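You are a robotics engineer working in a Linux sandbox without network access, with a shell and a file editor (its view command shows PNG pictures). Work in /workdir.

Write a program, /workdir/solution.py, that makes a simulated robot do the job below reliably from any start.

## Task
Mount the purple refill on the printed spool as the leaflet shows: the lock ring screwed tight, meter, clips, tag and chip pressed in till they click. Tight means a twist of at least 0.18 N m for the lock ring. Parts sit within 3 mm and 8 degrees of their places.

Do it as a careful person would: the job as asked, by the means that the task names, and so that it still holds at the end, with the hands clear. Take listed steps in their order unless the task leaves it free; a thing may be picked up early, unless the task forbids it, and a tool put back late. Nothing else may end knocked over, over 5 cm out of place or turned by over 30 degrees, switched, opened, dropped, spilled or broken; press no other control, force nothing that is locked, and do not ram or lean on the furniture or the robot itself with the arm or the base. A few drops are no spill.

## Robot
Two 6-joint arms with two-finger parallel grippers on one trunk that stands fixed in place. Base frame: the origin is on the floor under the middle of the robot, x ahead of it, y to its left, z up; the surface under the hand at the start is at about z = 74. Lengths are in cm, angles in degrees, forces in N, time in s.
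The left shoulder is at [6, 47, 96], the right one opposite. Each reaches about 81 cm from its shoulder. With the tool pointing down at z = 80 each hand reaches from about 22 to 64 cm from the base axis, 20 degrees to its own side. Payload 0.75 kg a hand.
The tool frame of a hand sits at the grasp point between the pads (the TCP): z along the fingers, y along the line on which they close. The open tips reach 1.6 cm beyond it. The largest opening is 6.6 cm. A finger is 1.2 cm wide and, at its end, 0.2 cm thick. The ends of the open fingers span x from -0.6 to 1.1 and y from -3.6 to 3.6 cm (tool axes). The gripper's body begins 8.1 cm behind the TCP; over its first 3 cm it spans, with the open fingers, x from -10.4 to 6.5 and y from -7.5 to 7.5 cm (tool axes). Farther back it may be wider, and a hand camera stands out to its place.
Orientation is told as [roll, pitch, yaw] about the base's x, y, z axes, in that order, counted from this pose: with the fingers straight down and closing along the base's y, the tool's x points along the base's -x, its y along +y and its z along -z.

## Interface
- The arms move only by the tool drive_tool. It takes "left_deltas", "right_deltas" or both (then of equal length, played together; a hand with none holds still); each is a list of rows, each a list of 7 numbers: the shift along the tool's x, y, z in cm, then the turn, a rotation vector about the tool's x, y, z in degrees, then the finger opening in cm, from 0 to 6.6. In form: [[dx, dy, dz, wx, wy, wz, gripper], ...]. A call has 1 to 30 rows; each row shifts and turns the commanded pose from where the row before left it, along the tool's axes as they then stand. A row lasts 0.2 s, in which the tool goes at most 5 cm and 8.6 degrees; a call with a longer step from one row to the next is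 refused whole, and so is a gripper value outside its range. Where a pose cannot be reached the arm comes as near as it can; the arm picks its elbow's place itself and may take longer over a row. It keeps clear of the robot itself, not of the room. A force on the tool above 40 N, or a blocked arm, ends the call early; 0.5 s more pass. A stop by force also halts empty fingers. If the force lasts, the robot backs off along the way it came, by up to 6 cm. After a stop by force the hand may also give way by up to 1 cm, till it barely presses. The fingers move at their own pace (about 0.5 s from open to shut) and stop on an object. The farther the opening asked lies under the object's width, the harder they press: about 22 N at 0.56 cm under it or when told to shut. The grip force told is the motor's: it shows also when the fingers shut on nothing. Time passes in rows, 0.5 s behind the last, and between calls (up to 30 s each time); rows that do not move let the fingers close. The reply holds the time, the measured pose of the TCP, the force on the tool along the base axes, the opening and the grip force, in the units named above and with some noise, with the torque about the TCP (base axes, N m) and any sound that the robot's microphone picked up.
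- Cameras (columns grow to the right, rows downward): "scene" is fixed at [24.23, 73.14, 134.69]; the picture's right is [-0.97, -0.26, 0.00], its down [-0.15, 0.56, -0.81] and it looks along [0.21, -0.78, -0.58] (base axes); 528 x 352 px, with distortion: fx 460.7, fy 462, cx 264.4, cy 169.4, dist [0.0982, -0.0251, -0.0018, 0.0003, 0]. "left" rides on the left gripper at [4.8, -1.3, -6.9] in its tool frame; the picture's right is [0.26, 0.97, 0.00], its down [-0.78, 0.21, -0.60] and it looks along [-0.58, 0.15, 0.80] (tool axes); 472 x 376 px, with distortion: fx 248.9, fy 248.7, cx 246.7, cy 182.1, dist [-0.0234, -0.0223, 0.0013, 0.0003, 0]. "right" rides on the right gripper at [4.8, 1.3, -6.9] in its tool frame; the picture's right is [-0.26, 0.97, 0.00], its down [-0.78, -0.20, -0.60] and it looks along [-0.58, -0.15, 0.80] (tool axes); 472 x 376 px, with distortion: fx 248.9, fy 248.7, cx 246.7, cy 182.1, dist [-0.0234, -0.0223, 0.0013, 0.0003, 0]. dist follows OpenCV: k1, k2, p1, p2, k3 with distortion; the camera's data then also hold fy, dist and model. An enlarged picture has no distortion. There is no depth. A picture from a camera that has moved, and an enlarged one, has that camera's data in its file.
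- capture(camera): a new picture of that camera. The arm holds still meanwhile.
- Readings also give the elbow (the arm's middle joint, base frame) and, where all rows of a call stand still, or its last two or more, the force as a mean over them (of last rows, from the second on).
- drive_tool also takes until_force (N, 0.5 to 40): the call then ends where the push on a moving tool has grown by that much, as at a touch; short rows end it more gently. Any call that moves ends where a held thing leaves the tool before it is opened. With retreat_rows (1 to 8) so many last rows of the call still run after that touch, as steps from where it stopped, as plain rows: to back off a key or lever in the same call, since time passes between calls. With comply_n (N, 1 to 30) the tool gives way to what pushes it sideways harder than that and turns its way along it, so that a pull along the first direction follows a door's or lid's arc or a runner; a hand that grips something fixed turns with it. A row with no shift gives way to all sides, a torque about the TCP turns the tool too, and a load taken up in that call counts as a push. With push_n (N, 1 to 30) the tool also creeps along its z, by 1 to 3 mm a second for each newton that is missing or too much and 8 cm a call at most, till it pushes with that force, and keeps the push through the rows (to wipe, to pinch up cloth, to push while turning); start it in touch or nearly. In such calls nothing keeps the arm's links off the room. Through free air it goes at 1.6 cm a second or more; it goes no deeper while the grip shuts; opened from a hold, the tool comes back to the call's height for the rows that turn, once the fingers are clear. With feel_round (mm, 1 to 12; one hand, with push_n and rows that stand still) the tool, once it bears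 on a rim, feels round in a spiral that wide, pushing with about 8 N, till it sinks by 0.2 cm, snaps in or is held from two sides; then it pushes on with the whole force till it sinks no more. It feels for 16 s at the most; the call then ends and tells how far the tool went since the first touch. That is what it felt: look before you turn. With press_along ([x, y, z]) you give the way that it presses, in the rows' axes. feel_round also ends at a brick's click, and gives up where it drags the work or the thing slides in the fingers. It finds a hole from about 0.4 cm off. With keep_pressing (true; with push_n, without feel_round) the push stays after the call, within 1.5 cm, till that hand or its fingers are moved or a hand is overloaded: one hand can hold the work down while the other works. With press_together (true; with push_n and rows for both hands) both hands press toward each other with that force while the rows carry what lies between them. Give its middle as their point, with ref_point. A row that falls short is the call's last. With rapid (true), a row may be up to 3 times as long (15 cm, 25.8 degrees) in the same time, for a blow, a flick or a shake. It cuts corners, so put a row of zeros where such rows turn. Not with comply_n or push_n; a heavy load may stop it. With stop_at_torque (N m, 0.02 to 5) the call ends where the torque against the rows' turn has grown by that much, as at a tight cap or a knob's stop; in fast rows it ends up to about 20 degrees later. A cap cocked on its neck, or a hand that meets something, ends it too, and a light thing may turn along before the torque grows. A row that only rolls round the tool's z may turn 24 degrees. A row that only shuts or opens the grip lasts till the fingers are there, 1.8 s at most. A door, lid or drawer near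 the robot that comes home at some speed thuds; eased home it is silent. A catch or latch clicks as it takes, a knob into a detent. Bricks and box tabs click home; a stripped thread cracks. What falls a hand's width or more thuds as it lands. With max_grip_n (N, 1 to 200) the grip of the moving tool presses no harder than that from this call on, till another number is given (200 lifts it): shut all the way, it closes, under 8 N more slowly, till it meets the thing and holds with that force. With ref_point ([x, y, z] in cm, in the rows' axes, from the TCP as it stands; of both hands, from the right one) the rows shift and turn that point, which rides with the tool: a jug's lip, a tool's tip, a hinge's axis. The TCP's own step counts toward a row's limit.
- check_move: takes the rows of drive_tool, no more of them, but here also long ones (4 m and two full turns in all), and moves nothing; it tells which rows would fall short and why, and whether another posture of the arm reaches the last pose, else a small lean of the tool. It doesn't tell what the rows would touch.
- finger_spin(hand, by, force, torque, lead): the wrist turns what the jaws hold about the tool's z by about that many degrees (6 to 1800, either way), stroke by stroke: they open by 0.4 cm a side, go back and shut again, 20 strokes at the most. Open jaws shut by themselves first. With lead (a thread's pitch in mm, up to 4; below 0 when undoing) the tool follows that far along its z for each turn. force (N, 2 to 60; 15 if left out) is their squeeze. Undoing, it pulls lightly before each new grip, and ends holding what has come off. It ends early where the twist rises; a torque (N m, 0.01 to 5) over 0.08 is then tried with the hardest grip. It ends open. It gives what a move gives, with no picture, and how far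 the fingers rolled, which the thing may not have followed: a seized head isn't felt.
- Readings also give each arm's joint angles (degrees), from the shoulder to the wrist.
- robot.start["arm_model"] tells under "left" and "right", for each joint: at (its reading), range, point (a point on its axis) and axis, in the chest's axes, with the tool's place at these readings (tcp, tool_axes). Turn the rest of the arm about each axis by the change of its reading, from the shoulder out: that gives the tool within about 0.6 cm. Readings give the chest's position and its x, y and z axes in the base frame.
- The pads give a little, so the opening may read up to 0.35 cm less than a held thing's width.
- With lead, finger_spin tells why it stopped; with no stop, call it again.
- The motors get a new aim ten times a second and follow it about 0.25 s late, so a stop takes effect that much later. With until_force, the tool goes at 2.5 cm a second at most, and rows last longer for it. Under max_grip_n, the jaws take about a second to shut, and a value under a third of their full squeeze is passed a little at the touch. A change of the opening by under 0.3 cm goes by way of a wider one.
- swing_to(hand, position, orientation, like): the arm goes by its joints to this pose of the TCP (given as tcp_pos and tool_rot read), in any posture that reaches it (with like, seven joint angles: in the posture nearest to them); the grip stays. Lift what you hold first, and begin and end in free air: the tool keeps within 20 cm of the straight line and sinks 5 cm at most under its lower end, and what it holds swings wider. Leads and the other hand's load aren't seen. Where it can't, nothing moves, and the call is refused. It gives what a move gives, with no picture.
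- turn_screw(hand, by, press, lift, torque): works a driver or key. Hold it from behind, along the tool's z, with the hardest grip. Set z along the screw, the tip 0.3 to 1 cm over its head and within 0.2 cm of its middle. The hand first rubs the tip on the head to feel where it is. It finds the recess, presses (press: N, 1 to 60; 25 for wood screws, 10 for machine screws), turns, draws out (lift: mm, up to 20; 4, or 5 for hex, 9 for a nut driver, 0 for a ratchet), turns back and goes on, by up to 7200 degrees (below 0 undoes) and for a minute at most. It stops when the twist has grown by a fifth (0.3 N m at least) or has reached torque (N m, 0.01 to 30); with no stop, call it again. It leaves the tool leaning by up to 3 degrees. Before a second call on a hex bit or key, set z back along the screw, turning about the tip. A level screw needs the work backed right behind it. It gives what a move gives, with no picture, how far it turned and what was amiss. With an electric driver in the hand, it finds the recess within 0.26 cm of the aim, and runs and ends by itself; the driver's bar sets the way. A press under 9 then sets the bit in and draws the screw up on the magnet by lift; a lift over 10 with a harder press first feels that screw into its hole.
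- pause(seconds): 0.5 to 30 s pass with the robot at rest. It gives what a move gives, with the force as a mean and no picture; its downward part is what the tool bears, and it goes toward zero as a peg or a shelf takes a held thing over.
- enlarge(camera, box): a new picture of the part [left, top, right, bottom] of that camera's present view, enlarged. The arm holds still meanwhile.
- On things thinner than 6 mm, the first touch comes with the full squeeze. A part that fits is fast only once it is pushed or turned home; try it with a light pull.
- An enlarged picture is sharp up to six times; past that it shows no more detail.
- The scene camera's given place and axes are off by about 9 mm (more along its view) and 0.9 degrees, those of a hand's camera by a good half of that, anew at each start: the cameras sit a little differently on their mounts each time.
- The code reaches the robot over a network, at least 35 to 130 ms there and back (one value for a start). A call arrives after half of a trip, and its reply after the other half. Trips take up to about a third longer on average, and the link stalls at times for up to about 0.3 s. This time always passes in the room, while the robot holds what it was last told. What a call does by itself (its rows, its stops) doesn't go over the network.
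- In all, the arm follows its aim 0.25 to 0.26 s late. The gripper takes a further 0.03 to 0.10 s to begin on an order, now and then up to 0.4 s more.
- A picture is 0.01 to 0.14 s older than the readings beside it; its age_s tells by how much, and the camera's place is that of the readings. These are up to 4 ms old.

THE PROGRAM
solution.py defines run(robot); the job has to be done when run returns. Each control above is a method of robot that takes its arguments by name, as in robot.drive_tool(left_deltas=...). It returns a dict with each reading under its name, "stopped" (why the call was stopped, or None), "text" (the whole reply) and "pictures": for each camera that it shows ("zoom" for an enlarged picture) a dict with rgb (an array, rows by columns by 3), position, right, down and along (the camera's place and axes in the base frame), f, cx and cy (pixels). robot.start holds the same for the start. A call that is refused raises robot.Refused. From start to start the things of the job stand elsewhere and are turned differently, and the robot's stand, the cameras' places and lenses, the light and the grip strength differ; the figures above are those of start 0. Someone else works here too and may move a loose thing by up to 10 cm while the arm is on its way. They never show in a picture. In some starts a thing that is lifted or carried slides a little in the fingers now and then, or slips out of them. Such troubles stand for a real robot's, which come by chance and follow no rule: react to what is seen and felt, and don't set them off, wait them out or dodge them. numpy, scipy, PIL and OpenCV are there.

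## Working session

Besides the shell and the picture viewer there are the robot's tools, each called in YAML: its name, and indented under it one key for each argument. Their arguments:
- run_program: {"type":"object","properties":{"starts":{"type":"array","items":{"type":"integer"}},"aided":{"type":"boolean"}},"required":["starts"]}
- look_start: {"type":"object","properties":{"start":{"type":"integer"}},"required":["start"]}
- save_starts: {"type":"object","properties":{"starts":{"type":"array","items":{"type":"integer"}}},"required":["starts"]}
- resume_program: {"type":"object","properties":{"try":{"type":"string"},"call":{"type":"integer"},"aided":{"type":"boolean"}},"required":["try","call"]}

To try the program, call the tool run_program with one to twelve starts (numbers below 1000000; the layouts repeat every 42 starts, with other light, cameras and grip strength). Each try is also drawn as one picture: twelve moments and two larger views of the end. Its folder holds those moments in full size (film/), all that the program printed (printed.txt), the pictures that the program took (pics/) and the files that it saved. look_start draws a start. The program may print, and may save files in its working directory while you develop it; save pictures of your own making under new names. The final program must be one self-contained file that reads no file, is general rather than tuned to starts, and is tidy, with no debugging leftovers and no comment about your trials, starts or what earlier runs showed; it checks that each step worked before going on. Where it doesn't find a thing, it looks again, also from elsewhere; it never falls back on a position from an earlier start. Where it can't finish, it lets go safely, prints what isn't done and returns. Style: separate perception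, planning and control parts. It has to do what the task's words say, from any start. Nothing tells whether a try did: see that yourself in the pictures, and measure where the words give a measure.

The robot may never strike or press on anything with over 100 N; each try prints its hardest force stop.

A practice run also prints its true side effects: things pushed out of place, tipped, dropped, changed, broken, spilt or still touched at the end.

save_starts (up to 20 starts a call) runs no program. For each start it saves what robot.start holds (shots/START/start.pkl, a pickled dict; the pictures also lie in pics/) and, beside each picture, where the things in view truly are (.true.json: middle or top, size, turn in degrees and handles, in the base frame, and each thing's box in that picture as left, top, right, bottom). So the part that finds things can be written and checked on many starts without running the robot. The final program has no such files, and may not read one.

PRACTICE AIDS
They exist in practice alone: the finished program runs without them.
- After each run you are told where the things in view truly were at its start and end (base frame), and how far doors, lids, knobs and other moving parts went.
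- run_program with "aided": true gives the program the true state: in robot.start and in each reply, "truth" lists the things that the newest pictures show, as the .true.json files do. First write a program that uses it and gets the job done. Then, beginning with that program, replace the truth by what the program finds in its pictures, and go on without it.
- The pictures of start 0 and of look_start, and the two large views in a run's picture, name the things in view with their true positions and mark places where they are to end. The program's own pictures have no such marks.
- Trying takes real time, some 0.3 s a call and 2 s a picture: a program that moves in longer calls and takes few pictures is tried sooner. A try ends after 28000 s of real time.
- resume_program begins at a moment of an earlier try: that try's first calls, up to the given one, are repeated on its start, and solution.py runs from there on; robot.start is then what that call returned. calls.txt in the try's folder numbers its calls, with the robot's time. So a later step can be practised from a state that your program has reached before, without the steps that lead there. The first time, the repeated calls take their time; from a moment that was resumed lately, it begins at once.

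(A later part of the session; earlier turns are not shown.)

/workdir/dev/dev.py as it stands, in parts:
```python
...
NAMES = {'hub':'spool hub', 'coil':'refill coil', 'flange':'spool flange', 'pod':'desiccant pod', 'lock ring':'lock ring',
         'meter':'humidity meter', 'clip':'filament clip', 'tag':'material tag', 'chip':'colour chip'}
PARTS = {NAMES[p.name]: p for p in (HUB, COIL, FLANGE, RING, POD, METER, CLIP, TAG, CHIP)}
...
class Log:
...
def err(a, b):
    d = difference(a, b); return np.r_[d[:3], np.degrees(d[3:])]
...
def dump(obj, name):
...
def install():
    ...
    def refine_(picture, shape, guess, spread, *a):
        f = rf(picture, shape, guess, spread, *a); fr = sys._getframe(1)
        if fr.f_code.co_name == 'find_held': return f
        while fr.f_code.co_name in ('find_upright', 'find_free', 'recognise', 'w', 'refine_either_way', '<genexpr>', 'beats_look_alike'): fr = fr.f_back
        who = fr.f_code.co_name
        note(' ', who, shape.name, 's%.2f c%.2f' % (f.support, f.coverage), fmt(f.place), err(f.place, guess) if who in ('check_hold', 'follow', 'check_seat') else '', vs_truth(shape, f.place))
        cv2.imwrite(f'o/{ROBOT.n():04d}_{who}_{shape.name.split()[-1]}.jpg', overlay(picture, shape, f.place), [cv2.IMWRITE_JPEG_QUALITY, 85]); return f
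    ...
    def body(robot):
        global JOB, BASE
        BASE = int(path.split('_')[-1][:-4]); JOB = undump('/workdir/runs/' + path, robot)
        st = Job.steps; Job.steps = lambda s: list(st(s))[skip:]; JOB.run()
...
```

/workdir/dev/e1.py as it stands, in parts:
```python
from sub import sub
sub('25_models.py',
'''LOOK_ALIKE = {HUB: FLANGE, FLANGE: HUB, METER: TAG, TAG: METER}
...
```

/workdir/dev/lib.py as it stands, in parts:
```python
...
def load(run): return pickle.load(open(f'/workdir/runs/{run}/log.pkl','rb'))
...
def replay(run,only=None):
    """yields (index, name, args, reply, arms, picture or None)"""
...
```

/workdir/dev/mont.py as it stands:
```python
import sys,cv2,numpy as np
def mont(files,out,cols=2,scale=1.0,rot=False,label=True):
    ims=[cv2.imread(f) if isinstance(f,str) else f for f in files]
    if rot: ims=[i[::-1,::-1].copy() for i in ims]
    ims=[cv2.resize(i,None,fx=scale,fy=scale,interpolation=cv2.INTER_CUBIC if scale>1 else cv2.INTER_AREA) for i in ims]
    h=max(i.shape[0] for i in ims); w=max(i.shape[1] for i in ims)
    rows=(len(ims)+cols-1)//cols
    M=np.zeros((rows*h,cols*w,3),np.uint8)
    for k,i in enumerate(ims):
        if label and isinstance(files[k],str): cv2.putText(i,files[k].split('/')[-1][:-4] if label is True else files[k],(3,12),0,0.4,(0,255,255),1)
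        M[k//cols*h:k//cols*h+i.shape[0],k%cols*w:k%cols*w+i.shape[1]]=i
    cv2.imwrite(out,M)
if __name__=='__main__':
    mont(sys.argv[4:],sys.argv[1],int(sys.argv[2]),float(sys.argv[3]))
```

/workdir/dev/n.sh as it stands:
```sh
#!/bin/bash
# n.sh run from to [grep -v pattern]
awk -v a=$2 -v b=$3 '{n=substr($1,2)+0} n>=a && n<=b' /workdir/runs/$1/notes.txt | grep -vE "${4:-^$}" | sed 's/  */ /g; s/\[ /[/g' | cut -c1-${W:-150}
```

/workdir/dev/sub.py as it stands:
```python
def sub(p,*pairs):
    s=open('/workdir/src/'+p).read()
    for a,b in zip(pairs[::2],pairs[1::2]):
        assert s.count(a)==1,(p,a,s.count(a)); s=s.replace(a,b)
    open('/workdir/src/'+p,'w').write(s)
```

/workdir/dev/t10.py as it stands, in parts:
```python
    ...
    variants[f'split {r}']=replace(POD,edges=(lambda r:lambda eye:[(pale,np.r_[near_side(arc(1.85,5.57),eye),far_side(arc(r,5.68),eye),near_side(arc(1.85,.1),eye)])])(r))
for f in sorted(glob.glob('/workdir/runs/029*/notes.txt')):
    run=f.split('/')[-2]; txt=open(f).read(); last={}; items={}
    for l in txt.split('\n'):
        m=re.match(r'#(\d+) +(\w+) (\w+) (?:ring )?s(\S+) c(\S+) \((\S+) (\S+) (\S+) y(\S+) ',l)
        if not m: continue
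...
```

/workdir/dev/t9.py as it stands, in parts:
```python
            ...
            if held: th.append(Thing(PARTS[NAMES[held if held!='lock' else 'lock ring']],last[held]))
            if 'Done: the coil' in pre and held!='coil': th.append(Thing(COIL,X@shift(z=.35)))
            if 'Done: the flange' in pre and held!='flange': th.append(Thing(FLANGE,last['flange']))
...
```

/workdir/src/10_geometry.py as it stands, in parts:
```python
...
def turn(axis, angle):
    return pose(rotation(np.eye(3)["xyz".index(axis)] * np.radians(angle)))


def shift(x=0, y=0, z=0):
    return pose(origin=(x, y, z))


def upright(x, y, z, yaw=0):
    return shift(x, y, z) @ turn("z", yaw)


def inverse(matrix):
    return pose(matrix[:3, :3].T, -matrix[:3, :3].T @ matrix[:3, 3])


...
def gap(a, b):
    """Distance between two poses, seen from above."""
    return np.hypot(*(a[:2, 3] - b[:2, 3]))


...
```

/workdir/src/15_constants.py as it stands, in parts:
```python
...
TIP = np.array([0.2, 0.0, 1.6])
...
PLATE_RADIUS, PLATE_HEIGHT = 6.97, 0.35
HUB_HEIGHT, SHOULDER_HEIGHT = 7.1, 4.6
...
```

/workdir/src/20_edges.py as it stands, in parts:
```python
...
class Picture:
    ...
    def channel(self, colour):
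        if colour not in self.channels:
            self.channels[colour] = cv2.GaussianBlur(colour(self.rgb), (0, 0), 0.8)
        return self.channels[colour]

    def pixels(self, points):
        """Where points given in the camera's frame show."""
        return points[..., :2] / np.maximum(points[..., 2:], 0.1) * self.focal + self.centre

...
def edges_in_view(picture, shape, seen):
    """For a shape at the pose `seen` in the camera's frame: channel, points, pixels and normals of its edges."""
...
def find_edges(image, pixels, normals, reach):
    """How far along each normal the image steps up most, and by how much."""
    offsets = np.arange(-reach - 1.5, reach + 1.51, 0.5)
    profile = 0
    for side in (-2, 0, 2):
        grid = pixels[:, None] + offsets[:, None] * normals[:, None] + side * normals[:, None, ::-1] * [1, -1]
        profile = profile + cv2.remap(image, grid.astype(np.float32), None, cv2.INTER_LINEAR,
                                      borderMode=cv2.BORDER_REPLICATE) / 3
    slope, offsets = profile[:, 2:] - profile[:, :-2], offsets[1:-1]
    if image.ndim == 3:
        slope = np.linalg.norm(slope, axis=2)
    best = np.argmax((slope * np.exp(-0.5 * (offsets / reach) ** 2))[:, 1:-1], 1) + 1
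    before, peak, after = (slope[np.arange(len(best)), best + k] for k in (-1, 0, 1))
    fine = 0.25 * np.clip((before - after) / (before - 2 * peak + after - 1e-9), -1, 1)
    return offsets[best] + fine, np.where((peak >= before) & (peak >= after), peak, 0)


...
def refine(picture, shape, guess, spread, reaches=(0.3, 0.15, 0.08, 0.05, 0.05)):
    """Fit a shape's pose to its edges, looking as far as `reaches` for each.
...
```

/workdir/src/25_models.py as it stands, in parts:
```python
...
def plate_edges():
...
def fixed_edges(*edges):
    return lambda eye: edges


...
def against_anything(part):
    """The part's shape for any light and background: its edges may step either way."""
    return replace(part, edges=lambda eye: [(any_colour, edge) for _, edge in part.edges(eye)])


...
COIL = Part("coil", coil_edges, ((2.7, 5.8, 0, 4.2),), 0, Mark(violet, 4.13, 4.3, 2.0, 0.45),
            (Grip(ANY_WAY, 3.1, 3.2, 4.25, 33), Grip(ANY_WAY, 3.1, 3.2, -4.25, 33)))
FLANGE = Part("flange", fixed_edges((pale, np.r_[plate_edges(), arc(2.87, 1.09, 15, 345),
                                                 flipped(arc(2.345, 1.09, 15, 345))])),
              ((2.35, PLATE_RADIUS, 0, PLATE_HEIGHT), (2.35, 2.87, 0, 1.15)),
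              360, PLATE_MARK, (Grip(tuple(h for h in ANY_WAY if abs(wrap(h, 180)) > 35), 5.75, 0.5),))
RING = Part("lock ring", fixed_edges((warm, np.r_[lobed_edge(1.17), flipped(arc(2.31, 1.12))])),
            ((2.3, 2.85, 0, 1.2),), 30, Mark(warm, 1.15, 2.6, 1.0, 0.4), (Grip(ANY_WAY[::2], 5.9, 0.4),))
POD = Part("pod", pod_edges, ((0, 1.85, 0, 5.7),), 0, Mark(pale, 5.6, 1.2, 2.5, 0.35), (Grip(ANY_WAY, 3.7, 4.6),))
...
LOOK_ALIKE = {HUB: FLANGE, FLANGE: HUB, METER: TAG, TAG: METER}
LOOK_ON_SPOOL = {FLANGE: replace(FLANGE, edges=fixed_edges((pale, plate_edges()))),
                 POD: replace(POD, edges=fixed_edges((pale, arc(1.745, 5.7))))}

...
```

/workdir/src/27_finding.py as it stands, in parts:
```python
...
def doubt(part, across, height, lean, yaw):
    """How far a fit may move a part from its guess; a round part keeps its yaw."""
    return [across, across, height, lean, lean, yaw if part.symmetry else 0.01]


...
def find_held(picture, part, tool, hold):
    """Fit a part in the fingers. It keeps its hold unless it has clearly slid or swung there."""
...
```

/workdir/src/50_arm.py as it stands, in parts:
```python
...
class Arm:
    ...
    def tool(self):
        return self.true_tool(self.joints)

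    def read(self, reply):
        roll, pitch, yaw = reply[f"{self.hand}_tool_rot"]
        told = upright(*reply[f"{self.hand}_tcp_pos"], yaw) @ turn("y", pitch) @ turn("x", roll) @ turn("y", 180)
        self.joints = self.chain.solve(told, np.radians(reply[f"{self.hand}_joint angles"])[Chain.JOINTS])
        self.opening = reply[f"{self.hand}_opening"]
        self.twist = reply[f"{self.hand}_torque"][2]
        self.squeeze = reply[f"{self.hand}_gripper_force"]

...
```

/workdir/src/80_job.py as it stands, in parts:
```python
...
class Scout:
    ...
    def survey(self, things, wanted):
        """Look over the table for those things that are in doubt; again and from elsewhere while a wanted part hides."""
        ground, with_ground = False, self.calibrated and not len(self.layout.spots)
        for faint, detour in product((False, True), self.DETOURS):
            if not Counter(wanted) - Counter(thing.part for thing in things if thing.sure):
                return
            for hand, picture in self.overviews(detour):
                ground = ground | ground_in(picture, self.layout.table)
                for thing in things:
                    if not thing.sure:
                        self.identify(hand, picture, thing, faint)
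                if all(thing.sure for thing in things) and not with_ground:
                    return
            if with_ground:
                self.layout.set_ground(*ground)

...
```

View /tmp/m.png

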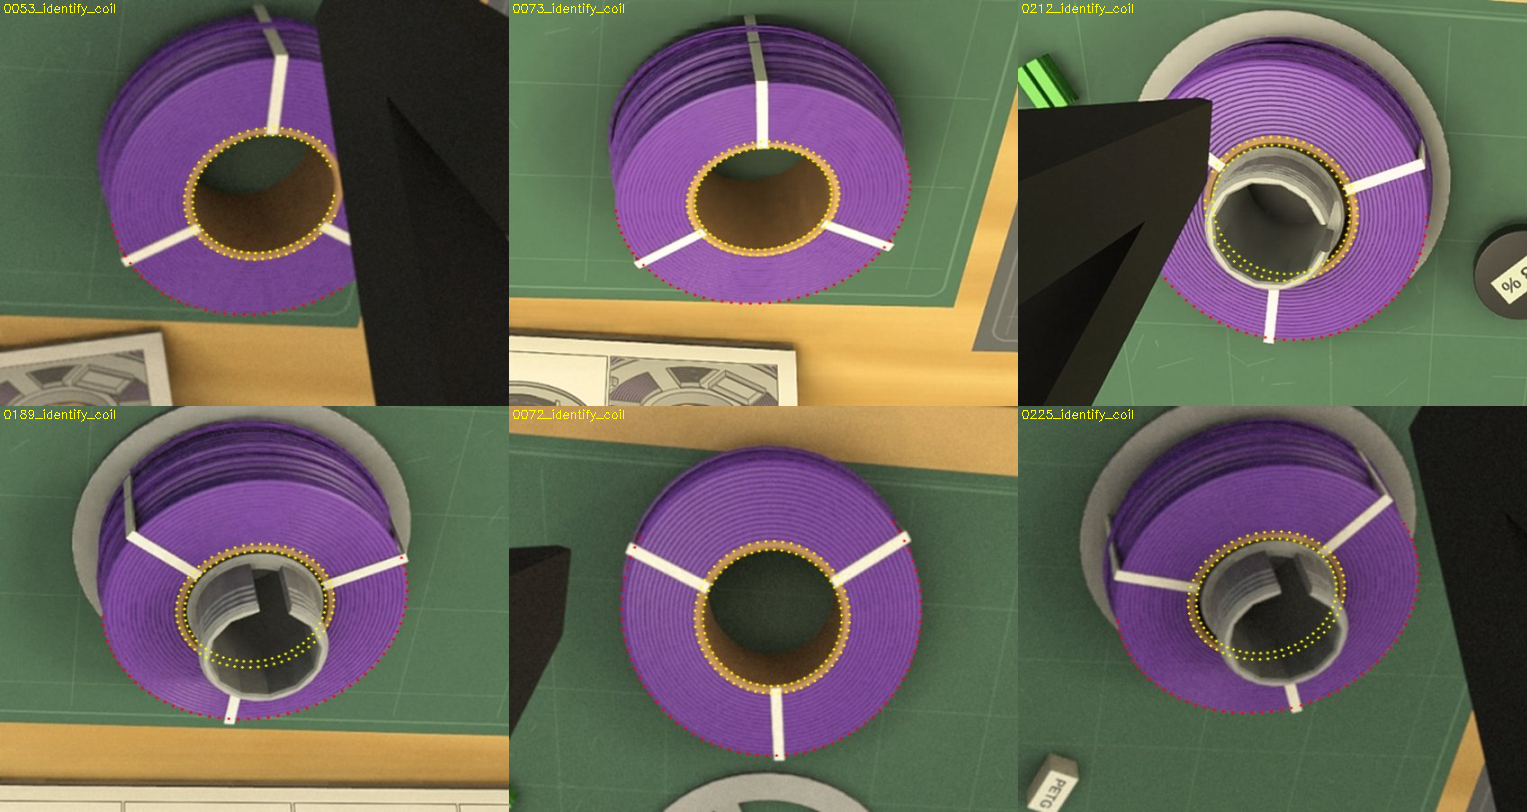

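```bash
cd /workdir/dev && cat > e2.py <<'E'
from sub import sub
sub('25_models.py',
'''LOOK_ON_SPOOL = {FLANGE: replace(FLANGE, edges=fixed_edges((pale, plate_edges()))),
                 POD''','''LOOK_ON_SPOOL = {COIL: replace(COIL, body=(*COIL.body, (0, 2.4, 0, HUB_HEIGHT - PLATE_HEIGHT))),
                 FLANGE: replace(FLANGE, edges=fixed_edges((pale, plate_edges())), body=(FLANGE.body[0], (0, 2.95, 0, 2.5))),
                 POD''')
E
python e2.py; cat > t11.py <<'E'
from lib import *
import re, collections
D=collections.defaultdict(list)
for f in sorted(glob.glob('/workdir/runs/029*/notes.txt')):
    run=f.split('/')[-2]; txt=open(f).read(); items={}
    for l in txt.split('\n'):
        m=re.match(r'#(\d+) +(\w+) (\w+) (?:ring )?s(\S+) c(\S+) \((\S+) (\S+) (\S+) y(\S+) ',l)
        if not m: continue
        X=upright(*map(float,m.group(6,7,8,9)))
        if m[3] in('coil','flange') and m[2] in('identify','locate') and float(m[4])>.38 and int(m[1])>50 and (m[3]=='coil' or X[2,3]>77 and m[2]=='identify'): items[int(m[1])]=(m[2],m[3],X,float(m[4]), 'Done: the coil' in txt[:txt.index(l)])
    for i,n,k,r,arms,p in replay(run,set(items)):
        who,name,X,s,on=items[i]; P=COIL if name=='coil' else FLANGE; P=LOOK_ON_SPOOL[P] if on else P
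        fit=refine(p,P,X,doubt(P,.5,.2,.5,5)); out=''
        if name=='coil':
          for c,pts,px,nr in edges_in_view(p,P,inverse(p.camera)@fit.place):
            miss,st=find_edges(p.channel(c),px,nr,3); rr=np.hypot(*pts[:,:2].T).round(2)
            for R in np.unique(rr):
                q=rr==R; out+=f'  r{R}: {((np.abs(miss)<1.25)&(st>3))[q].mean():.2f} weak {(st[q]<3).mean():.2f} med {np.median(miss[q]):.1f}'
        print(run[4:],i,who,name,on,s,'%.2f c%.2f'%(fit.support,fit.coverage),out)
E
python t11.py
```

```text
start11 79 identify coil False 0.79 0.79 c0.88   r5.79: 0.87 weak 0.13 med 0.1  r2.69: 0.88 weak 0.08 med -0.2  r3.0: 0.95 weak 0.05 med -0.1
start11 118 locate coil False 0.74 0.74 c1.00   r5.79: 0.86 weak 0.14 med -0.0  r2.69: 0.82 weak 0.17 med -0.1  r3.0: 0.88 weak 0.12 med 0.1
start11 121 locate coil False 0.77 0.74 c0.69   r5.79: 0.75 weak 0.24 med 0.0  r2.69: 0.82 weak 0.18 med 0.0  r3.0: 0.91 weak 0.09 med 0.2
start12 116 identify coil False 0.64 0.71 c0.81   r5.79: 0.81 weak 0.19 med 0.0  r2.69: 0.70 weak 0.26 med -0.1  r3.0: 0.78 weak 0.22 med 0.1
start12 241 locate coil False 0.73 0.74 c1.00   r5.79: 0.87 weak 0.13 med -0.1  r2.69: 0.77 weak 0.22 med -0.2  r3.0: 0.90 weak 0.10 med 0.1
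start12 244 locate coil False 0.64 0.68 c0.79   r5.79: 0.92 weak 0.06 med -0.0  r2.69: 0.72 weak 0.26 med 0.0  r3.0: 0.79 weak 0.19 med 0.2
start14 68 identify coil False 0.71 0.70 c1.00   r5.79: 0.84 weak 0.16 med -0.0  r2.69: 0.70 weak 0.27 med -0.1  r3.0: 0.83 weak 0.17 med 0.0
start14 142 locate coil False 0.77 0.74 c0.97   r5.79: 0.83 weak 0.17 med -0.0  r2.69: 0.77 weak 0.20 med -0.1  r3.0: 0.82 weak 0.18 med 0.0
start14 145 locate coil False 0.72 0.73 c0.76   r5.79: 0.91 weak 0.09 med 0.0  r2.69: 0.80 weak 0.20 med -0.0  r3.0: 0.87 weak 0.13 med 0.2
start16 67 identify coil False 0.76 0.72 c1.00   r5.79: 0.90 weak 0.10 med 0.1  r2.69: 0.82 weak 0.15 med 0.1  r3.0: 0.90 weak 0.08 med 0.1
start16 110 locate coil False 0.76 0.81 c0.98   r5.79: 0.87 weak 0.12 med -0.0  r2.69: 0.87 weak 0.13 med 0.0  r3.0: 0.90 weak 0.10 med 0.1
start16 113 locate coil False 0.74 0.68 c0.65   r5.79: 0.82 weak 0.16 med 0.0  r2.69: 0.89 weak 0.11 med 0.0  r3.0: 0.91 weak 0.09 med 0.2
start17 80 identify coil False 0.85 0.77 c0.92   r5.79: 0.95 weak 0.03 med 0.1  r2.69: 0.90 weak 0.08 med -0.2  r3.0: 0.92 weak 0.08 med -0.0
start17 98 locate coil False 0.76 0.76 c1.00   r5.79: 0.78 weak 0.22 med -0.0  r2.69: 0.85 weak 0.15 med -0.1  r3.0: 0.80 weak 0.20 med 0.1
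start17 101 locate coil False 0.69 0.73 c0.74   r5.79: 0.80 weak 0.18 med 0.0  r2.69: 0.70 weak 0.30 med 0.1  r3.0: 0.89 weak 0.11 med 0.1
start17 189 identify coil True 0.5 0.65 c0.77   r5.79: 0.94 weak 0.06 med 0.0  r2.69: 0.67 weak 0.33 med 0.7  r3.0: 0.73 weak 0.27 med 0.7
start17 198 identify coil True 0.49 0.67 c0.76   r5.79: 0.89 weak 0.11 med 0.0  r2.69: 0.53 weak 0.45 med 0.6  r3.0: 0.57 weak 0.42 med 0.7
start17 201 identify coil True 0.56 0.80 c0.77   r5.79: 0.87 weak 0.13 med 0.1  r2.69: 0.85 weak 0.15 med 0.2  r3.0: 0.85 weak 0.15 med 0.1
start18 64 identify coil False 0.82 0.80 c0.95   r5.79: 0.95 weak 0.05 med 0.0  r2.69: 0.68 weak 0.27 med 0.0  r3.0: 0.78 weak 0.22 med 0.1
start18 151 locate coil False 0.77 0.77 c1.00   r5.79: 0.86 weak 0.14 med -0.0  r2.69: 0.73 weak 0.22 med -0.2  r3.0: 0.88 weak 0.12 med 0.1
start18 154 locate coil False 0.72 0.68 c0.76   r5.79: 0.86 weak 0.14 med 0.0  r2.69: 0.81 weak 0.17 med 0.0  r3.0: 0.72 weak 0.28 med 0.2
start18 412 identify flange True 0.72 0.94 c0.69 
start18 431 identify flange True 0.66 0.87 c0.97 
start19 68 identify coil False 0.79 0.75 c1.00   r5.79: 0.81 weak 0.19 med -0.0  r2.69: 0.88 weak 0.12 med -0.2  r3.0: 0.85 weak 0.15 med 0.0
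start19 110 locate coil False 0.73 0.72 c1.00   r5.79: 0.77 weak 0.23 med -0.0  r2.69: 0.85 weak 0.13 med -0.1  r3.0: 0.83 weak 0.17 med 0.1
start19 113 locate coil False 0.64 0.58 c0.68   r5.79: 0.72 weak 0.25 med -0.1  r2.69: 0.70 weak 0.30 med -0.1  r3.0: 0.87 weak 0.13 med 0.1
start19 451 identify flange True 0.59 0.87 c0.93 
start2 53 identify coil False 0.65 0.60 c0.80   r5.79: 0.93 weak 0.07 med 0.0  r2.69: 0.70 weak 0.30 med 0.0  r3.0: 0.82 weak 0.18 med 0.2
start2 102 locate coil False 0.65 0.65 c0.98   r5.79: 0.81 weak 0.19 med -0.0  r2.69: 0.80 weak 0.18 med -0.2  r3.0: 0.78 weak 0.22 med 0.1
start2 105 locate coil False 0.66 0.66 c0.74   r5.79: 0.81 weak 0.19 med -0.0  r2.69: 0.74 weak 0.23 med 0.1  r3.0: 0.73 weak 0.27 med 0.1
start20 72 identify coil False 0.63 0.72 c1.00   r5.79: 0.86 weak 0.14 med -0.2  r2.69: 0.82 weak 0.17 med -0.1  r3.0: 0.85 weak 0.15 med 0.2
start20 124 locate coil False 0.7 0.66 c0.96   r5.79: 0.76 weak 0.24 med -0.0  r2.69: 0.78 weak 0.22 med -0.2  r3.0: 0.83 weak 0.17 med 0.0
start20 127 locate coil False 0.66 0.67 c0.63   r5.79: 0.81 weak 0.19 med -0.0  r2.69: 0.79 weak 0.19 med -0.1  r3.0: 0.79 weak 0.21 med 0.1
start20 225 identify coil True 0.52 0.65 c0.77   r5.79: 0.92 weak 0.08 med 0.0  r2.69: 0.61 weak 0.37 med 0.4  r3.0: 0.71 weak 0.29 med 0.6
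start4 77 identify coil False 0.7 0.74 c1.00   r5.79: 0.84 weak 0.16 med 0.0  r2.69: 0.82 weak 0.15 med -0.2  r3.0: 0.87 weak 0.13 med -0.0
start4 119 locate coil False 0.73 0.71 c1.00   r5.79: 0.79 weak 0.20 med -0.1  r2.69: 0.82 weak 0.18 med -0.2  r3.0: 0.78 weak 0.22 med 0.1
start4 122 locate coil False 0.68 0.70 c0.70   r5.79: 0.73 weak 0.27 med -0.0  r2.69: 0.83 weak 0.17 med -0.0  r3.0: 0.77 weak 0.23 med 0.0
start6 68 identify coil False 0.85 0.79 c1.00   r5.79: 0.83 weak 0.17 med 0.1  r2.69: 0.90 weak 0.10 med -0.1  r3.0: 0.88 weak 0.10 med -0.0
start6 107 locate coil False 0.71 0.71 c0.96   r5.79: 0.79 weak 0.21 med -0.0  r2.69: 0.85 weak 0.12 med 0.0  r3.0: 0.85 weak 0.15 med -0.0
start6 110 locate coil False 0.72 0.62 c0.63   r5.79: 0.83 weak 0.15 med 0.0  r2.69: 0.86 weak 0.14 med 0.0  r3.0: 0.88 weak 0.12 med 0.2
start6 418 identify flange True 0.62 0.86 c0.85 
start8 73 identify coil False 0.68 0.64 c1.00   r5.79: 0.94 weak 0.06 med 0.0  r2.69: 0.82 weak 0.18 med 0.1  r3.0: 0.78 weak 0.22 med 0.2
start8 160 locate coil False 0.74 0.73 c0.98   r5.79: 0.88 weak 0.12 med 0.0  r2.69: 0.78 weak 0.22 med 0.0  r3.0: 0.83 weak 0.17 med 0.0
start8 163 locate coil False 0.77 0.78 c0.64   r5.79: 0.84 weak 0.14 med -0.0  r2.69: 0.86 weak 0.14 med 0.0  r3.0: 0.84 weak 0.16 med 0.2
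start8 212 identify coil True 0.48 0.62 c0.64   r5.79: 0.95 weak 0.05 med 0.0  r2.69: 0.41 weak 0.57 med 1.2  r3.0: 0.90 weak 0.10 med 0.1
start8 238 identify coil True 0.63 0.82 c0.66   r5.79: 0.98 weak 0.02 med 0.0  r2.69: 0.75 weak 0.22 med 0.2  r3.0: 0.86 weak 0.14 med 0.2
```

```bash
cd /workdir/dev && cat > t12.py <<'E'
import lib
from lib import *
import re, collections
old=lib.find_edges
def new(image, pixels, normals, reach):
    offsets = np.arange(-reach - 1.5, reach + 1.51, 0.5)
    profile = 0
    for side in (-2, 0, 2):
        grid = pixels[:, None] + offsets[:, None] * normals[:, None] + side * normals[:, None, ::-1] * [1, -1]
        profile = profile + cv2.remap(image, grid.astype(np.float32), None, cv2.INTER_LINEAR,
                                      borderMode=cv2.BORDER_REPLICATE) / 3
    slope, offsets = profile[:, 2:] - profile[:, :-2], offsets[2:-2]
    if image.ndim == 3:
        slope = np.linalg.norm(slope, axis=2)
    before, here, after = slope[:, :-2], slope[:, 1:-1], slope[:, 2:]
    peaks = here * ((here >= before) & (here >= after))
    best = np.arange(len(peaks)), np.argmax(peaks * np.exp(-0.5 * (offsets / reach) ** 2), 1)
    fine = 0.25 * np.clip((before - after) / (before - 2 * here + after - 1e-9), -1, 1)
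    return (offsets + fine)[best], peaks[best]
D=collections.defaultdict(list)
for f in sorted(glob.glob('/workdir/runs/029*/notes.txt')):
    run=f.split('/')[-2]; txt=open(f).read(); items=collections.defaultdict(list)
    for l in txt.split('\n'):
        m=re.match(r'#(\d+) +(\w+) (\w+) (?:ring )?s(\S+) c(\S+) \((\S+) (\S+) (\S+) y(\S+) l(\S+)\).*T\[(\S+) (\S+) (\S+) y(\S+)',l)
        if not m or m[2] not in('identify','locate') or int(m[1])<50 or float(m[5])<.55 or float(m[8])>75 or (run[9:]=='12' and int(m[1])>300): continue
        true=np.hypot(float(m[11]),float(m[12]))<1.1 and abs(float(m[14]))<12 and abs(float(m[13]))<.6 and float(m[4])>.3
        items[int(m[1])].append((m[2],m[3],upright(*map(float,m.group(6,7,8,9))),true))
    for i,n,k,r,arms,p in replay(run,set(items)):
        for who,name,X,true in items[i]:
            if p is None or name=='hub' and who=='locate': continue
            P=PARTS[NAMES[name if name!='lock' else 'lock ring']]; o=[]
            for fe in (old,new):
                lib.find_edges=fe; o.append(refine(p,P,X,doubt(P,.5,.2,.5,5)))
            D[name,true].append([o[0].support,o[1].support,gap(o[0].place,o[1].place),abs(o[0].place[2,3]-o[1].place[2,3])])
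for k,v in sorted(D.items()):
    v=np.array(v); q=[0,10,50] if k[1] else [50,90,100]; print(k,len(v),np.percentile(v[:,0],q),np.percentile(v[:,1],q),np.percentile(v[:,2:],90,0))
E
python t12.py
```

```text
('chip', np.False_) 3 [0.25 0.44 0.48] [0.32 0.56 0.62] [0.03 0.  ]
('chip', True) 46 [0.69 0.78 0.86] [0.84 0.87 0.97] [0.01 0.01]
('clip', True) 89 [0.52 0.74 0.83] [0.79 0.91 0.96] [0.01 0.02]
('coil', True) 42 [0.47 0.59 0.71] [0.67 0.74 0.95] [0.01 0.01]
('flange', np.False_) 31 [0.16 0.56 0.66] [0.21 0.61 0.96] [0.11 0.04]
('flange', True) 62 [0.67 0.76 0.84] [0.9  0.94 0.97] [0. 0.]
('hub', np.False_) 14 [0.61 0.67 0.67] [0.69 0.72 0.74] [0.   0.01]
('hub', True) 12 [0.71 0.8  0.84] [0.85 0.91 0.96] [0. 0.]
('lock', True) 45 [0.54 0.7  0.81] [0.75 0.99 1.  ] [0.   0.01]
('meter', np.False_) 38 [0.49 0.57 0.64] [0.57 0.63 0.64] [0.02 0.03]
('meter', True) 40 [0.77 0.83 0.94] [0.94 1.   1.  ] [0.   0.01]
('pod', np.False_) 1 [0.06 0.06 0.06] [0.07 0.07 0.07] [0.1  0.07]
('pod', True) 39 [0.87 0.9  0.93] [0.95 0.98 0.99] [0. 0.]
('tag', np.False_) 19 [0.42 0.59 0.67] [0.67 0.77 0.83] [0.08 0.15]
('tag', True) 46 [0.67 0.81 0.96] [0.82 0.95 1.  ] [0.01 0.01]
```

```bash
cd /workdir/dev && sed -i 's/^            D\[name,true\].append/            if not true and o[1].support>.6 and name in("flange","chip","tag") or true and o[1].support<.8: print(run,i,who,name,true,"%.2f %.2f"%(o[0].support,o[1].support))\n            D[name,true].append/' t12.py && python t12.py | grep -v "^("
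```

```text
029_start11 70 identify tag False 0.33 0.67
029_start12 68 identify flange False 0.66 0.96
029_start12 118 identify tag False 0.51 0.62
029_start14 71 identify tag False 0.49 0.81
029_start16 57 identify flange False 0.54 0.61
029_start16 60 identify tag False 0.61 0.67
029_start17 72 identify tag False 0.39 0.67
029_start17 189 identify coil True 0.51 0.71
029_start17 190 identify tag False 0.42 0.68
029_start17 198 identify coil True 0.47 0.68
029_start17 201 identify coil True 0.64 0.77
029_start17 519 locate clip True 0.61 0.79
029_start18 63 identify flange False 0.56 0.61
029_start18 87 identify lock True 0.57 0.75
029_start18 402 identify chip False 0.48 0.62
029_start19 57 identify flange False 0.57 0.62
029_start19 60 identify tag False 0.32 0.67
029_start19 454 identify tag False 0.52 0.64
029_start19 461 identify tag False 0.28 0.67
029_start2 56 identify tag False 0.67 0.83
029_start20 82 identify tag False 0.32 0.64
029_start20 225 identify coil True 0.48 0.69
029_start4 79 identify tag False 0.53 0.76
029_start6 55 identify flange False 0.57 0.61
029_start6 421 identify tag False 0.58 0.69
029_start8 74 identify tag False 0.49 0.67
029_start8 77 identify tag False 0.42 0.61
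029_start8 212 identify coil True 0.48 0.67
029_start8 214 identify tag False 0.56 0.67
029_start8 238 identify coil True 0.63 0.73
```

```bash
cd /workdir/dev && ls -lt | head -30; grep -l "find_held" *.py; grep -l "slipped" ../runs/*/notes.txt; for f in ../runs/02[4-9]*/notes.txt; do awk -v f=$f '/check_hold/{ s=$0; sub(/.*\) \[/,"",s); sub(/\].*/,"",s); split(s,a," "); m=0; for(i=1;i<=3;i++) if(a[i]>0.35||a[i]<-0.35) m=1; for(i=4;i<=6;i++) if(a[i]>5||a[i]<-5) m=1; if(m) print f,$0}' $f; done | cut -c9-190 | sed 's/  */ /g' | head -60
```

```text
total 312
-rw-r--r-- 1 agent agent 2509 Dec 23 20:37 t12.py
-rw-r--r-- 1 agent agent 1292 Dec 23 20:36 t11.py
-rw-r--r-- 1 agent agent  402 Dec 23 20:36 e2.py
-rw-r--r-- 1 agent agent 9364 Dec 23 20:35 dev.py
-rw-r--r-- 1 agent agent 2653 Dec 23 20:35 e1.py
-rw-r--r-- 1 agent agent 1647 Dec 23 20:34 t10.py
-rw-r--r-- 1 agent agent  672 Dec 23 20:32 t3.py
-rw-r--r-- 1 agent agent 2192 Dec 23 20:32 p1.py
-rw-r--r-- 1 agent agent 4352 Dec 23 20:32 e4.py
-rw-r--r-- 1 agent agent 1781 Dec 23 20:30 t9.py
-rw-r--r-- 1 agent agent 1783 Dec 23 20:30 t7.py
-rw-r--r-- 1 agent agent 1749 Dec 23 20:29 t8.py
-rw-r--r-- 1 agent agent  474 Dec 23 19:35 t6.py
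-rw-r--r-- 1 agent agent  803 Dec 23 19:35 e3.py
-rw-r--r-- 1 agent agent 1375 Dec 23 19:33 t5.py
-rw-r--r-- 1 agent agent 1076 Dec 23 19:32 t4.py
-rw-r--r-- 1 agent agent 1408 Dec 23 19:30 t2.py
-rw-r--r-- 1 agent agent 1574 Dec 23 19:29 t1.py
-rw-r--r-- 1 agent agent 1351 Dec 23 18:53 k5.py
-rw-r--r-- 1 agent agent  717 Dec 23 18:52 k4.py
-rw-r--r-- 1 agent agent 1107 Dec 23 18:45 x1.py
-rw-r--r-- 1 agent agent  475 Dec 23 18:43 k3.py
-rw-r--r-- 1 agent agent  853 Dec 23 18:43 k2.py
-rw-r--r-- 1 agent agent 1325 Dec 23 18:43 k1.py
-rw-r--r-- 1 agent agent  557 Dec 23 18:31 j3.py
-rw-r--r-- 1 agent agent 1022 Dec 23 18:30 j2.py
-rw-r--r-- 1 agent agent  716 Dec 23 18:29 s1.py
-rw-r--r-- 1 agent agent  935 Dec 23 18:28 j1.py
-rwxr-xr-x 1 agent agent  201 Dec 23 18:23 n.sh
dev.py
h6.py
../runs/025_start0/notes.txt
../runs/025_start10/notes.txt
../runs/025_start7/notes.txt
../runs/028_start12/notes.txt
025_start13/notes.txt #217 check_hold lock ring s0.76 c0.97 (50.52 21.36 82.89 y-20.8 l1.8) [-0.01 0.02 -0.52 1.61 1.21 0.01] T[-0.17 -0.05 0.19 y0 tilt2] open 5.79
025_start2/notes.txt #176 check_hold flange s0.79 c0.76 (35.64 3.65 81.10 y-99.9 l5.3) [ 0.08 0.04 0.03 2.69 -5.95 1.02] T[-0.02 -0.16 0.80 y0 tilt5] open 5.68
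025_start2/notes.txt #193 check_hold flange s0.76 c0.80 (35.31 3.85 81.09 y-98.6 l10.6) [ 0.17 0.07 0.03 4.2 -11.45 1.57] T[0.01 -0.18 1.69 y-1 tilt11] open 5.68
025_start7/notes.txt #571 check_hold flange s0.77 c0.72 (42.05 -13.32 81.12 y-160.7 l2.0) [-0.01 -0.01 -0.38 0.33 1.06 -0.13] T[0.27 -0.12 0.22 y0 tilt2] open 5.59
025_start7/notes.txt #587 check_hold flange s0.75 c0.68 (41.91 -13.18 81.43 y-160.8 l19.9) [-0.3 0.12 0.03 7.11 18.08 -0.1 ] T[0.29 -0.15 3.13 y-2 tilt19] open 5.59
025_start7/notes.txt #608 check_hold flange s0.65 c0.66 (61.65 -17.57 75.52 y-160.7 l14.5) [-0.21 0.11 0.02 6.42 12.69 0.3 ] T[0.28 -0.03 2.22 y-1 tilt14] open 5.59
028_start2/notes.txt #217 check_hold lock ring s0.76 c1.00 (36.64 4.34 81.20 y-90.0 l6.9) [-0.01 0.12 0.11 5.71 1.08 -0.98] T[-0.24 -0.13 0.60 y-0 tilt6] open 5.88
028_start2/notes.txt #226 check_hold lock ring s0.71 c1.00 (36.56 4.40 81.07 y-89.9 l6.9) [-0. 0.08 0.04 5.8 1. -0.6 ] T[-0.23 -0.17 0.57 y-1 tilt7] open 5.88
028_start2/notes.txt #240 check_hold lock ring s0.74 c1.00 (36.78 4.42 81.20 y-89.9 l6.7) [-0. 0.1 0.09 5.58 0.39 -0.27] T[-0.21 -0.15 0.50 y0 tilt6] open 5.88
028_start2/notes.txt #252 check_hold lock ring s0.66 c1.00 (45.95 13.21 75.53 y-90.0 l10.4) [-0. 0.14 0.1 9.65 0.17 0.12] T[-0.14 -0.20 0.83 y-1 tilt11] open 5.84
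029_start19/notes.txt #411 check_hold pod s0.90 c0.71 (29.28 -11.78 74.35 y-0.0 l0.4) [ 0.02 -0.06 0.39 0.08 -0.1 -0. ] T[-0.43 0.01 0.05 y0 tilt0] open 3.56
029_start4/notes.txt #417 check_hold meter s0.95 c0.90 (63.64 32.79 74.29 y-8.1 l0.2) [ 0.13 -0.02 0.39 0.04 0.26 0.14] T[0.04 -0.42 -0.01 y-0 tilt0] open 4.28
029_start6/notes.txt #180 check_hold flange s0.79 c0.72 (41.54 -3.56 74.09 y-88.7 l0.1) [-0.43 0.41 0.03 0.1 -0.1 1.32] T[-0.36 0.24 0.09 y0 tilt0] open 5.61
029_start8/notes.txt #260 check_hold flange s0.75 c0.71 (37.43 3.79 82.29 y90.1 l2.0) [-0.02 -0.02 -0.45 -1.28 1.27 0.11] T[-0.05 0.20 0.19 y0 tilt2] open 5.57
```

```bash
cd /workdir/dev && python - <<'E'
from sub import sub
sub('20_edges.py','''    slope, offsets = profile[:, 2:] - profile[:, :-2], offsets[1:-1]
    if image.ndim == 3:
        slope = np.linalg.norm(slope, axis=2)
    best = np.argmax((slope * np.exp(-0.5 * (offsets / reach) ** 2))[:, 1:-1], 1) + 1
    before, peak, after = (slope[np.arange(len(best)), best + k] for k in (-1, 0, 1))
    fine = 0.25 * np.clip((before - after) / (before - 2 * peak + after - 1e-9), -1, 1)
    return offsets[best] + fine, np.where((peak >= before) & (peak >= after), peak, 0)
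''','''    slope, offsets = profile[:, 2:] - profile[:, :-2], offsets[2:-2]
    if image.ndim == 3:
        slope = np.linalg.norm(slope, axis=2)
    before, here, after = slope[:, :-2], slope[:, 1:-1], slope[:, 2:]
    peaks = here * ((here >= before) & (here >= after))
    best = np.arange(len(peaks)), np.argmax(peaks * np.exp(-0.5 * (offsets / reach) ** 2), 1)
    fine = 0.25 * np.clip((before - after) / (before - 2 * here + after - 1e-9), -1, 1)
    return (offsets + fine)[best], peaks[best]
''')
E
cat > oldfe.py <<'E'
import numpy as np, cv2
def old(image, pixels, normals, reach):
    offsets = np.arange(-reach - 1.5, reach + 1.51, 0.5)
    profile = 0
    for side in (-2, 0, 2):
        grid = pixels[:, None] + offsets[:, None] * normals[:, None] + side * normals[:, None, ::-1] * [1, -1]
        profile = profile + cv2.remap(image, grid.astype(np.float32), None, cv2.INTER_LINEAR, borderMode=cv2.BORDER_REPLICATE) / 3
    slope, offsets = profile[:, 2:] - profile[:, :-2], offsets[1:-1]
    if image.ndim == 3: slope = np.linalg.norm(slope, axis=2)
    best = np.argmax((slope * np.exp(-0.5 * (offsets / reach) ** 2))[:, 1:-1], 1) + 1
    before, peak, after = (slope[np.arange(len(best)), best + k] for k in (-1, 0, 1))
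    fine = 0.25 * np.clip((before - after) / (before - 2 * peak + after - 1e-9), -1, 1)
    return offsets[best] + fine, np.where((peak >= before) & (peak >= after), peak, 0)
E
cat > t13.py <<'E'
import lib
from lib import *
from oldfe import old
import re, collections
new=lib.find_edges; rng=np.random.default_rng(0)
D=collections.defaultdict(list)
for f in sorted(glob.glob('/workdir/runs/029*/notes.txt'))[int(sys.argv[1])::2]:
    run=f.split('/')[-2]; txt=open(f).read(); items={}
    for l in txt.split('\n'):
        m=re.match(r'#(\d+) +(check_hold) (\w+) (?:ring )?s(\S+) c(\S+) \((\S+) (\S+) (\S+) y(\S+) l(\S+)\)',l)
        if m and float(m[10])<2 and rng.random()<.45: items[int(m[1])]=(m[3],upright(*map(float,m.group(6,7,8,9))),float(m[4]))
    for i,n,k,r,arms,p in replay(run,set(items)):
        name,X,s=items[i]; P=PARTS[NAMES[name if name!='lock' else 'lock ring']]; tool=p.arm.tool; lib.find_edges=new
        f0=refine(p,against_anything(P),X,doubt(P,.1,.1,2,2),(.2,.1,.05,.05)); hold=inverse(tool)@f0.place
        drop,sw=[(rng.uniform(.3,.7),0),(0,rng.choice([-1,1])*rng.uniform(6,18))][rng.integers(2)]
        wrong=inverse(tool)@shift(z=drop)@tool@shift(*TIP)@turn('y',sw)@shift(*-TIP)@hold; row=[s,f0.support]
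        for fe in (old,new):
            lib.find_edges=fe; first=refine(p,against_anything(P),tool@wrong,doubt(P,.1,.1,2,2),(.1,.05,.05)); fit=find_held(p,P,tool,wrong); e=err(fit.place,f0.place)
            row+=[first.support,np.abs(e[:3]).max()<.2 and np.abs(e[3:]).max()<4]
        e=err(first.place,f0.place); row.append(np.abs(e[:3]).max()<.2 and np.abs(e[3:]).max()<4)
        D[name].append(row)
pickle.dump(D,open(f'/tmp/t13_{sys.argv[1]}.pkl','wb'))
E
(OMP_NUM_THREADS=1 python t13.py 0 & OMP_NUM_THREADS=1 python t13.py 1; wait); cat > t14.py <<'E'
import pickle,numpy as np
np.set_printoptions(precision=2,suppress=True)
A,B=[pickle.load(open(f'/tmp/t13_{k}.pkl','rb')) for k in (0,1)]
for k in A:
    v=np.array(A[k]+B[k],float); bad=v[:,6]<.5
    print(k,len(v),'true old',np.percentile(v[:,0],[0,10,50]),'new',np.percentile(v[:,1],[0,10,50]),'| wrong old',np.percentile(v[bad,2],[50,90,100]),'new',np.percentile(v[bad,4],[50,90,100]),'| recovered old %.2f new %.2f'%(v[:,3].mean(),v[:,5].mean()))
E
python t14.py
```

```text
hub 12 true old [0.68 0.7  0.72] new [0.85 0.87 0.91] | wrong old [0.2  0.33 0.33] new [0.32 0.46 0.48] | recovered old 1.00 new 1.00
coil 16 true old [0.58 0.59 0.65] new [0.83 0.85 0.87] | wrong old [0.32 0.48 0.57] new [0.52 0.65 0.66] | recovered old 0.75 new 0.94
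lock 19 true old [0.69 0.73 0.78] new [0.89 0.92 0.95] | wrong old [0.18 0.26 0.31] new [0.26 0.35 0.46] | recovered old 1.00 new 1.00
pod 22 true old [0.81 0.86 0.9 ] new [0.91 0.93 0.95] | wrong old [0.47 0.63 0.67] new [0.58 0.72 0.76] | recovered old 0.91 new 0.86
meter 18 true old [0.85 0.87 0.95] new [0.97 0.98 0.99] | wrong old [0.27 0.47 0.49] new [0.36 0.53 0.59] | recovered old 1.00 new 1.00
clip 34 true old [0.61 0.75 0.84] new [0.82 0.84 0.91] | wrong old [0.41 0.7  0.78] new [0.5  0.79 0.97] | recovered old 0.65 new 0.74
tag 20 true old [0.83 0.86 0.97] new [0.83 0.88 1.  ] | wrong old [0.38 0.67 0.72] new [0.5  0.72 0.75] | recovered old 0.70 new 0.75
chip 23 true old [0.64 0.77 0.94] new [0.56 0.82 0.97] | wrong old [0.41 0.7  0.73] new [0.41 0.71 0.78] | recovered old 0.74 new 0.78
flange 26 true old [0.67 0.7  0.77] new [0.88 0.9  0.92] | wrong old [0.22 0.3  0.37] new [0.37 0.43 0.5 ] | recovered old 1.00 new 1.00
```

```bash
cd /workdir && for r in 025_start0 025_start10 025_start7 028_start12; do for n in $(grep slipped runs/$r/notes.txt | awk '{print substr($1,2)}'); do echo "== $r $n"; dev/n.sh $r $((n-14)) $((n)) 'descend|locate' | tail -5; done; done
```

```text
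== 025_start0 445
#443 check_hold pod s0.88 c0.81 (39.04 9.18 75.41 y-0.0 l0.5) [-0. 0. 0. 0.01 0.02 0. ] T[0.16 -0.23 0.01 y0 tilt1] open 3.55
#444 slack 0.2 3.74
#445 !! drive_tool ['stopped in row 1 (left hand): the held thing left the tool; the commanded pose is now the measured one']
#445 PRINT Trouble with the pod: the pod slipped out of the fingers.
#445 survey 
== 025_start10 185
#183 put_down (44.00 -4.00 73.93 y90.0 l0.0)
#184 slack 0.6 5.72
#185 !! drive_tool ['stopped in row 1 (right hand): the held thing left the tool; the commanded pose is now the measured one']
#185 PRINT Trouble with the flange: the flange slipped out of the fingers.
#185 survey 
== 025_start7 507
#503 check_hold flange s0.85 c0.68 (59.06 -18.00 73.86 y-156.3 l0.4) [0.03 0.06 -0.01 0. 0.11 0.19] T[0.26 -0.10 -0.14 y1 tilt0] open 5.61
#505 check_hold flange s0.83 c0.68 (58.80 -18.14 74.99 y-156.2 l0.8) [0. 0. 0. 0.01 0.01 -0.03] T[0.31 -0.04 -0.01 y-0 tilt1] open 5.61
#507 !! drive_tool ['stopped in row 2 (right hand): the held thing left the tool; the commanded pose is now the measured one']
#507 PRINT Trouble with the flange: the flange slipped out of the fingers.
#507 survey 
== 025_start7 683
#680 check_hold flange s0.79 c0.67 (61.55 -18.04 74.40 y-160.6 l1.6) [0. 0. -0. 0.02 0. 0.02] T[0.27 -0.04 -0.00 y0 tilt1] open 5.59
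#682 slack 0.1 1.34
#683 !! drive_tool ['stopped in row 1 (right hand): the held thing left the tool; the commanded pose is now the measured one']
#683 PRINT Trouble with the flange: the flange slipped out of the fingers.
#683 survey 
== 028_start12 301
#296 check_hold flange s0.63 c0.70 (35.58 -25.13 74.15 y84.8 l0.6) [0.04 -0.04 0.02 0.1 -0.37 -0.07] T[-0.12 0.07 0.15 y-0 tilt0] open 5.63
#298 check_hold flange s0.63 c0.71 (35.61 -25.13 76.12 y84.7 l0.7) [-0. -0. 0. 0.06 -0.03 -0.05] T[-0.19 0.07 0.12 y-0 tilt0] open 5.63
#301 !! drive_tool ['stopped in row 2 (right hand): the held thing left the tool; the commanded pose is now the measured one']
#301 PRINT Trouble with the flange: the flange slipped out of the fingers.
#301 survey 
```

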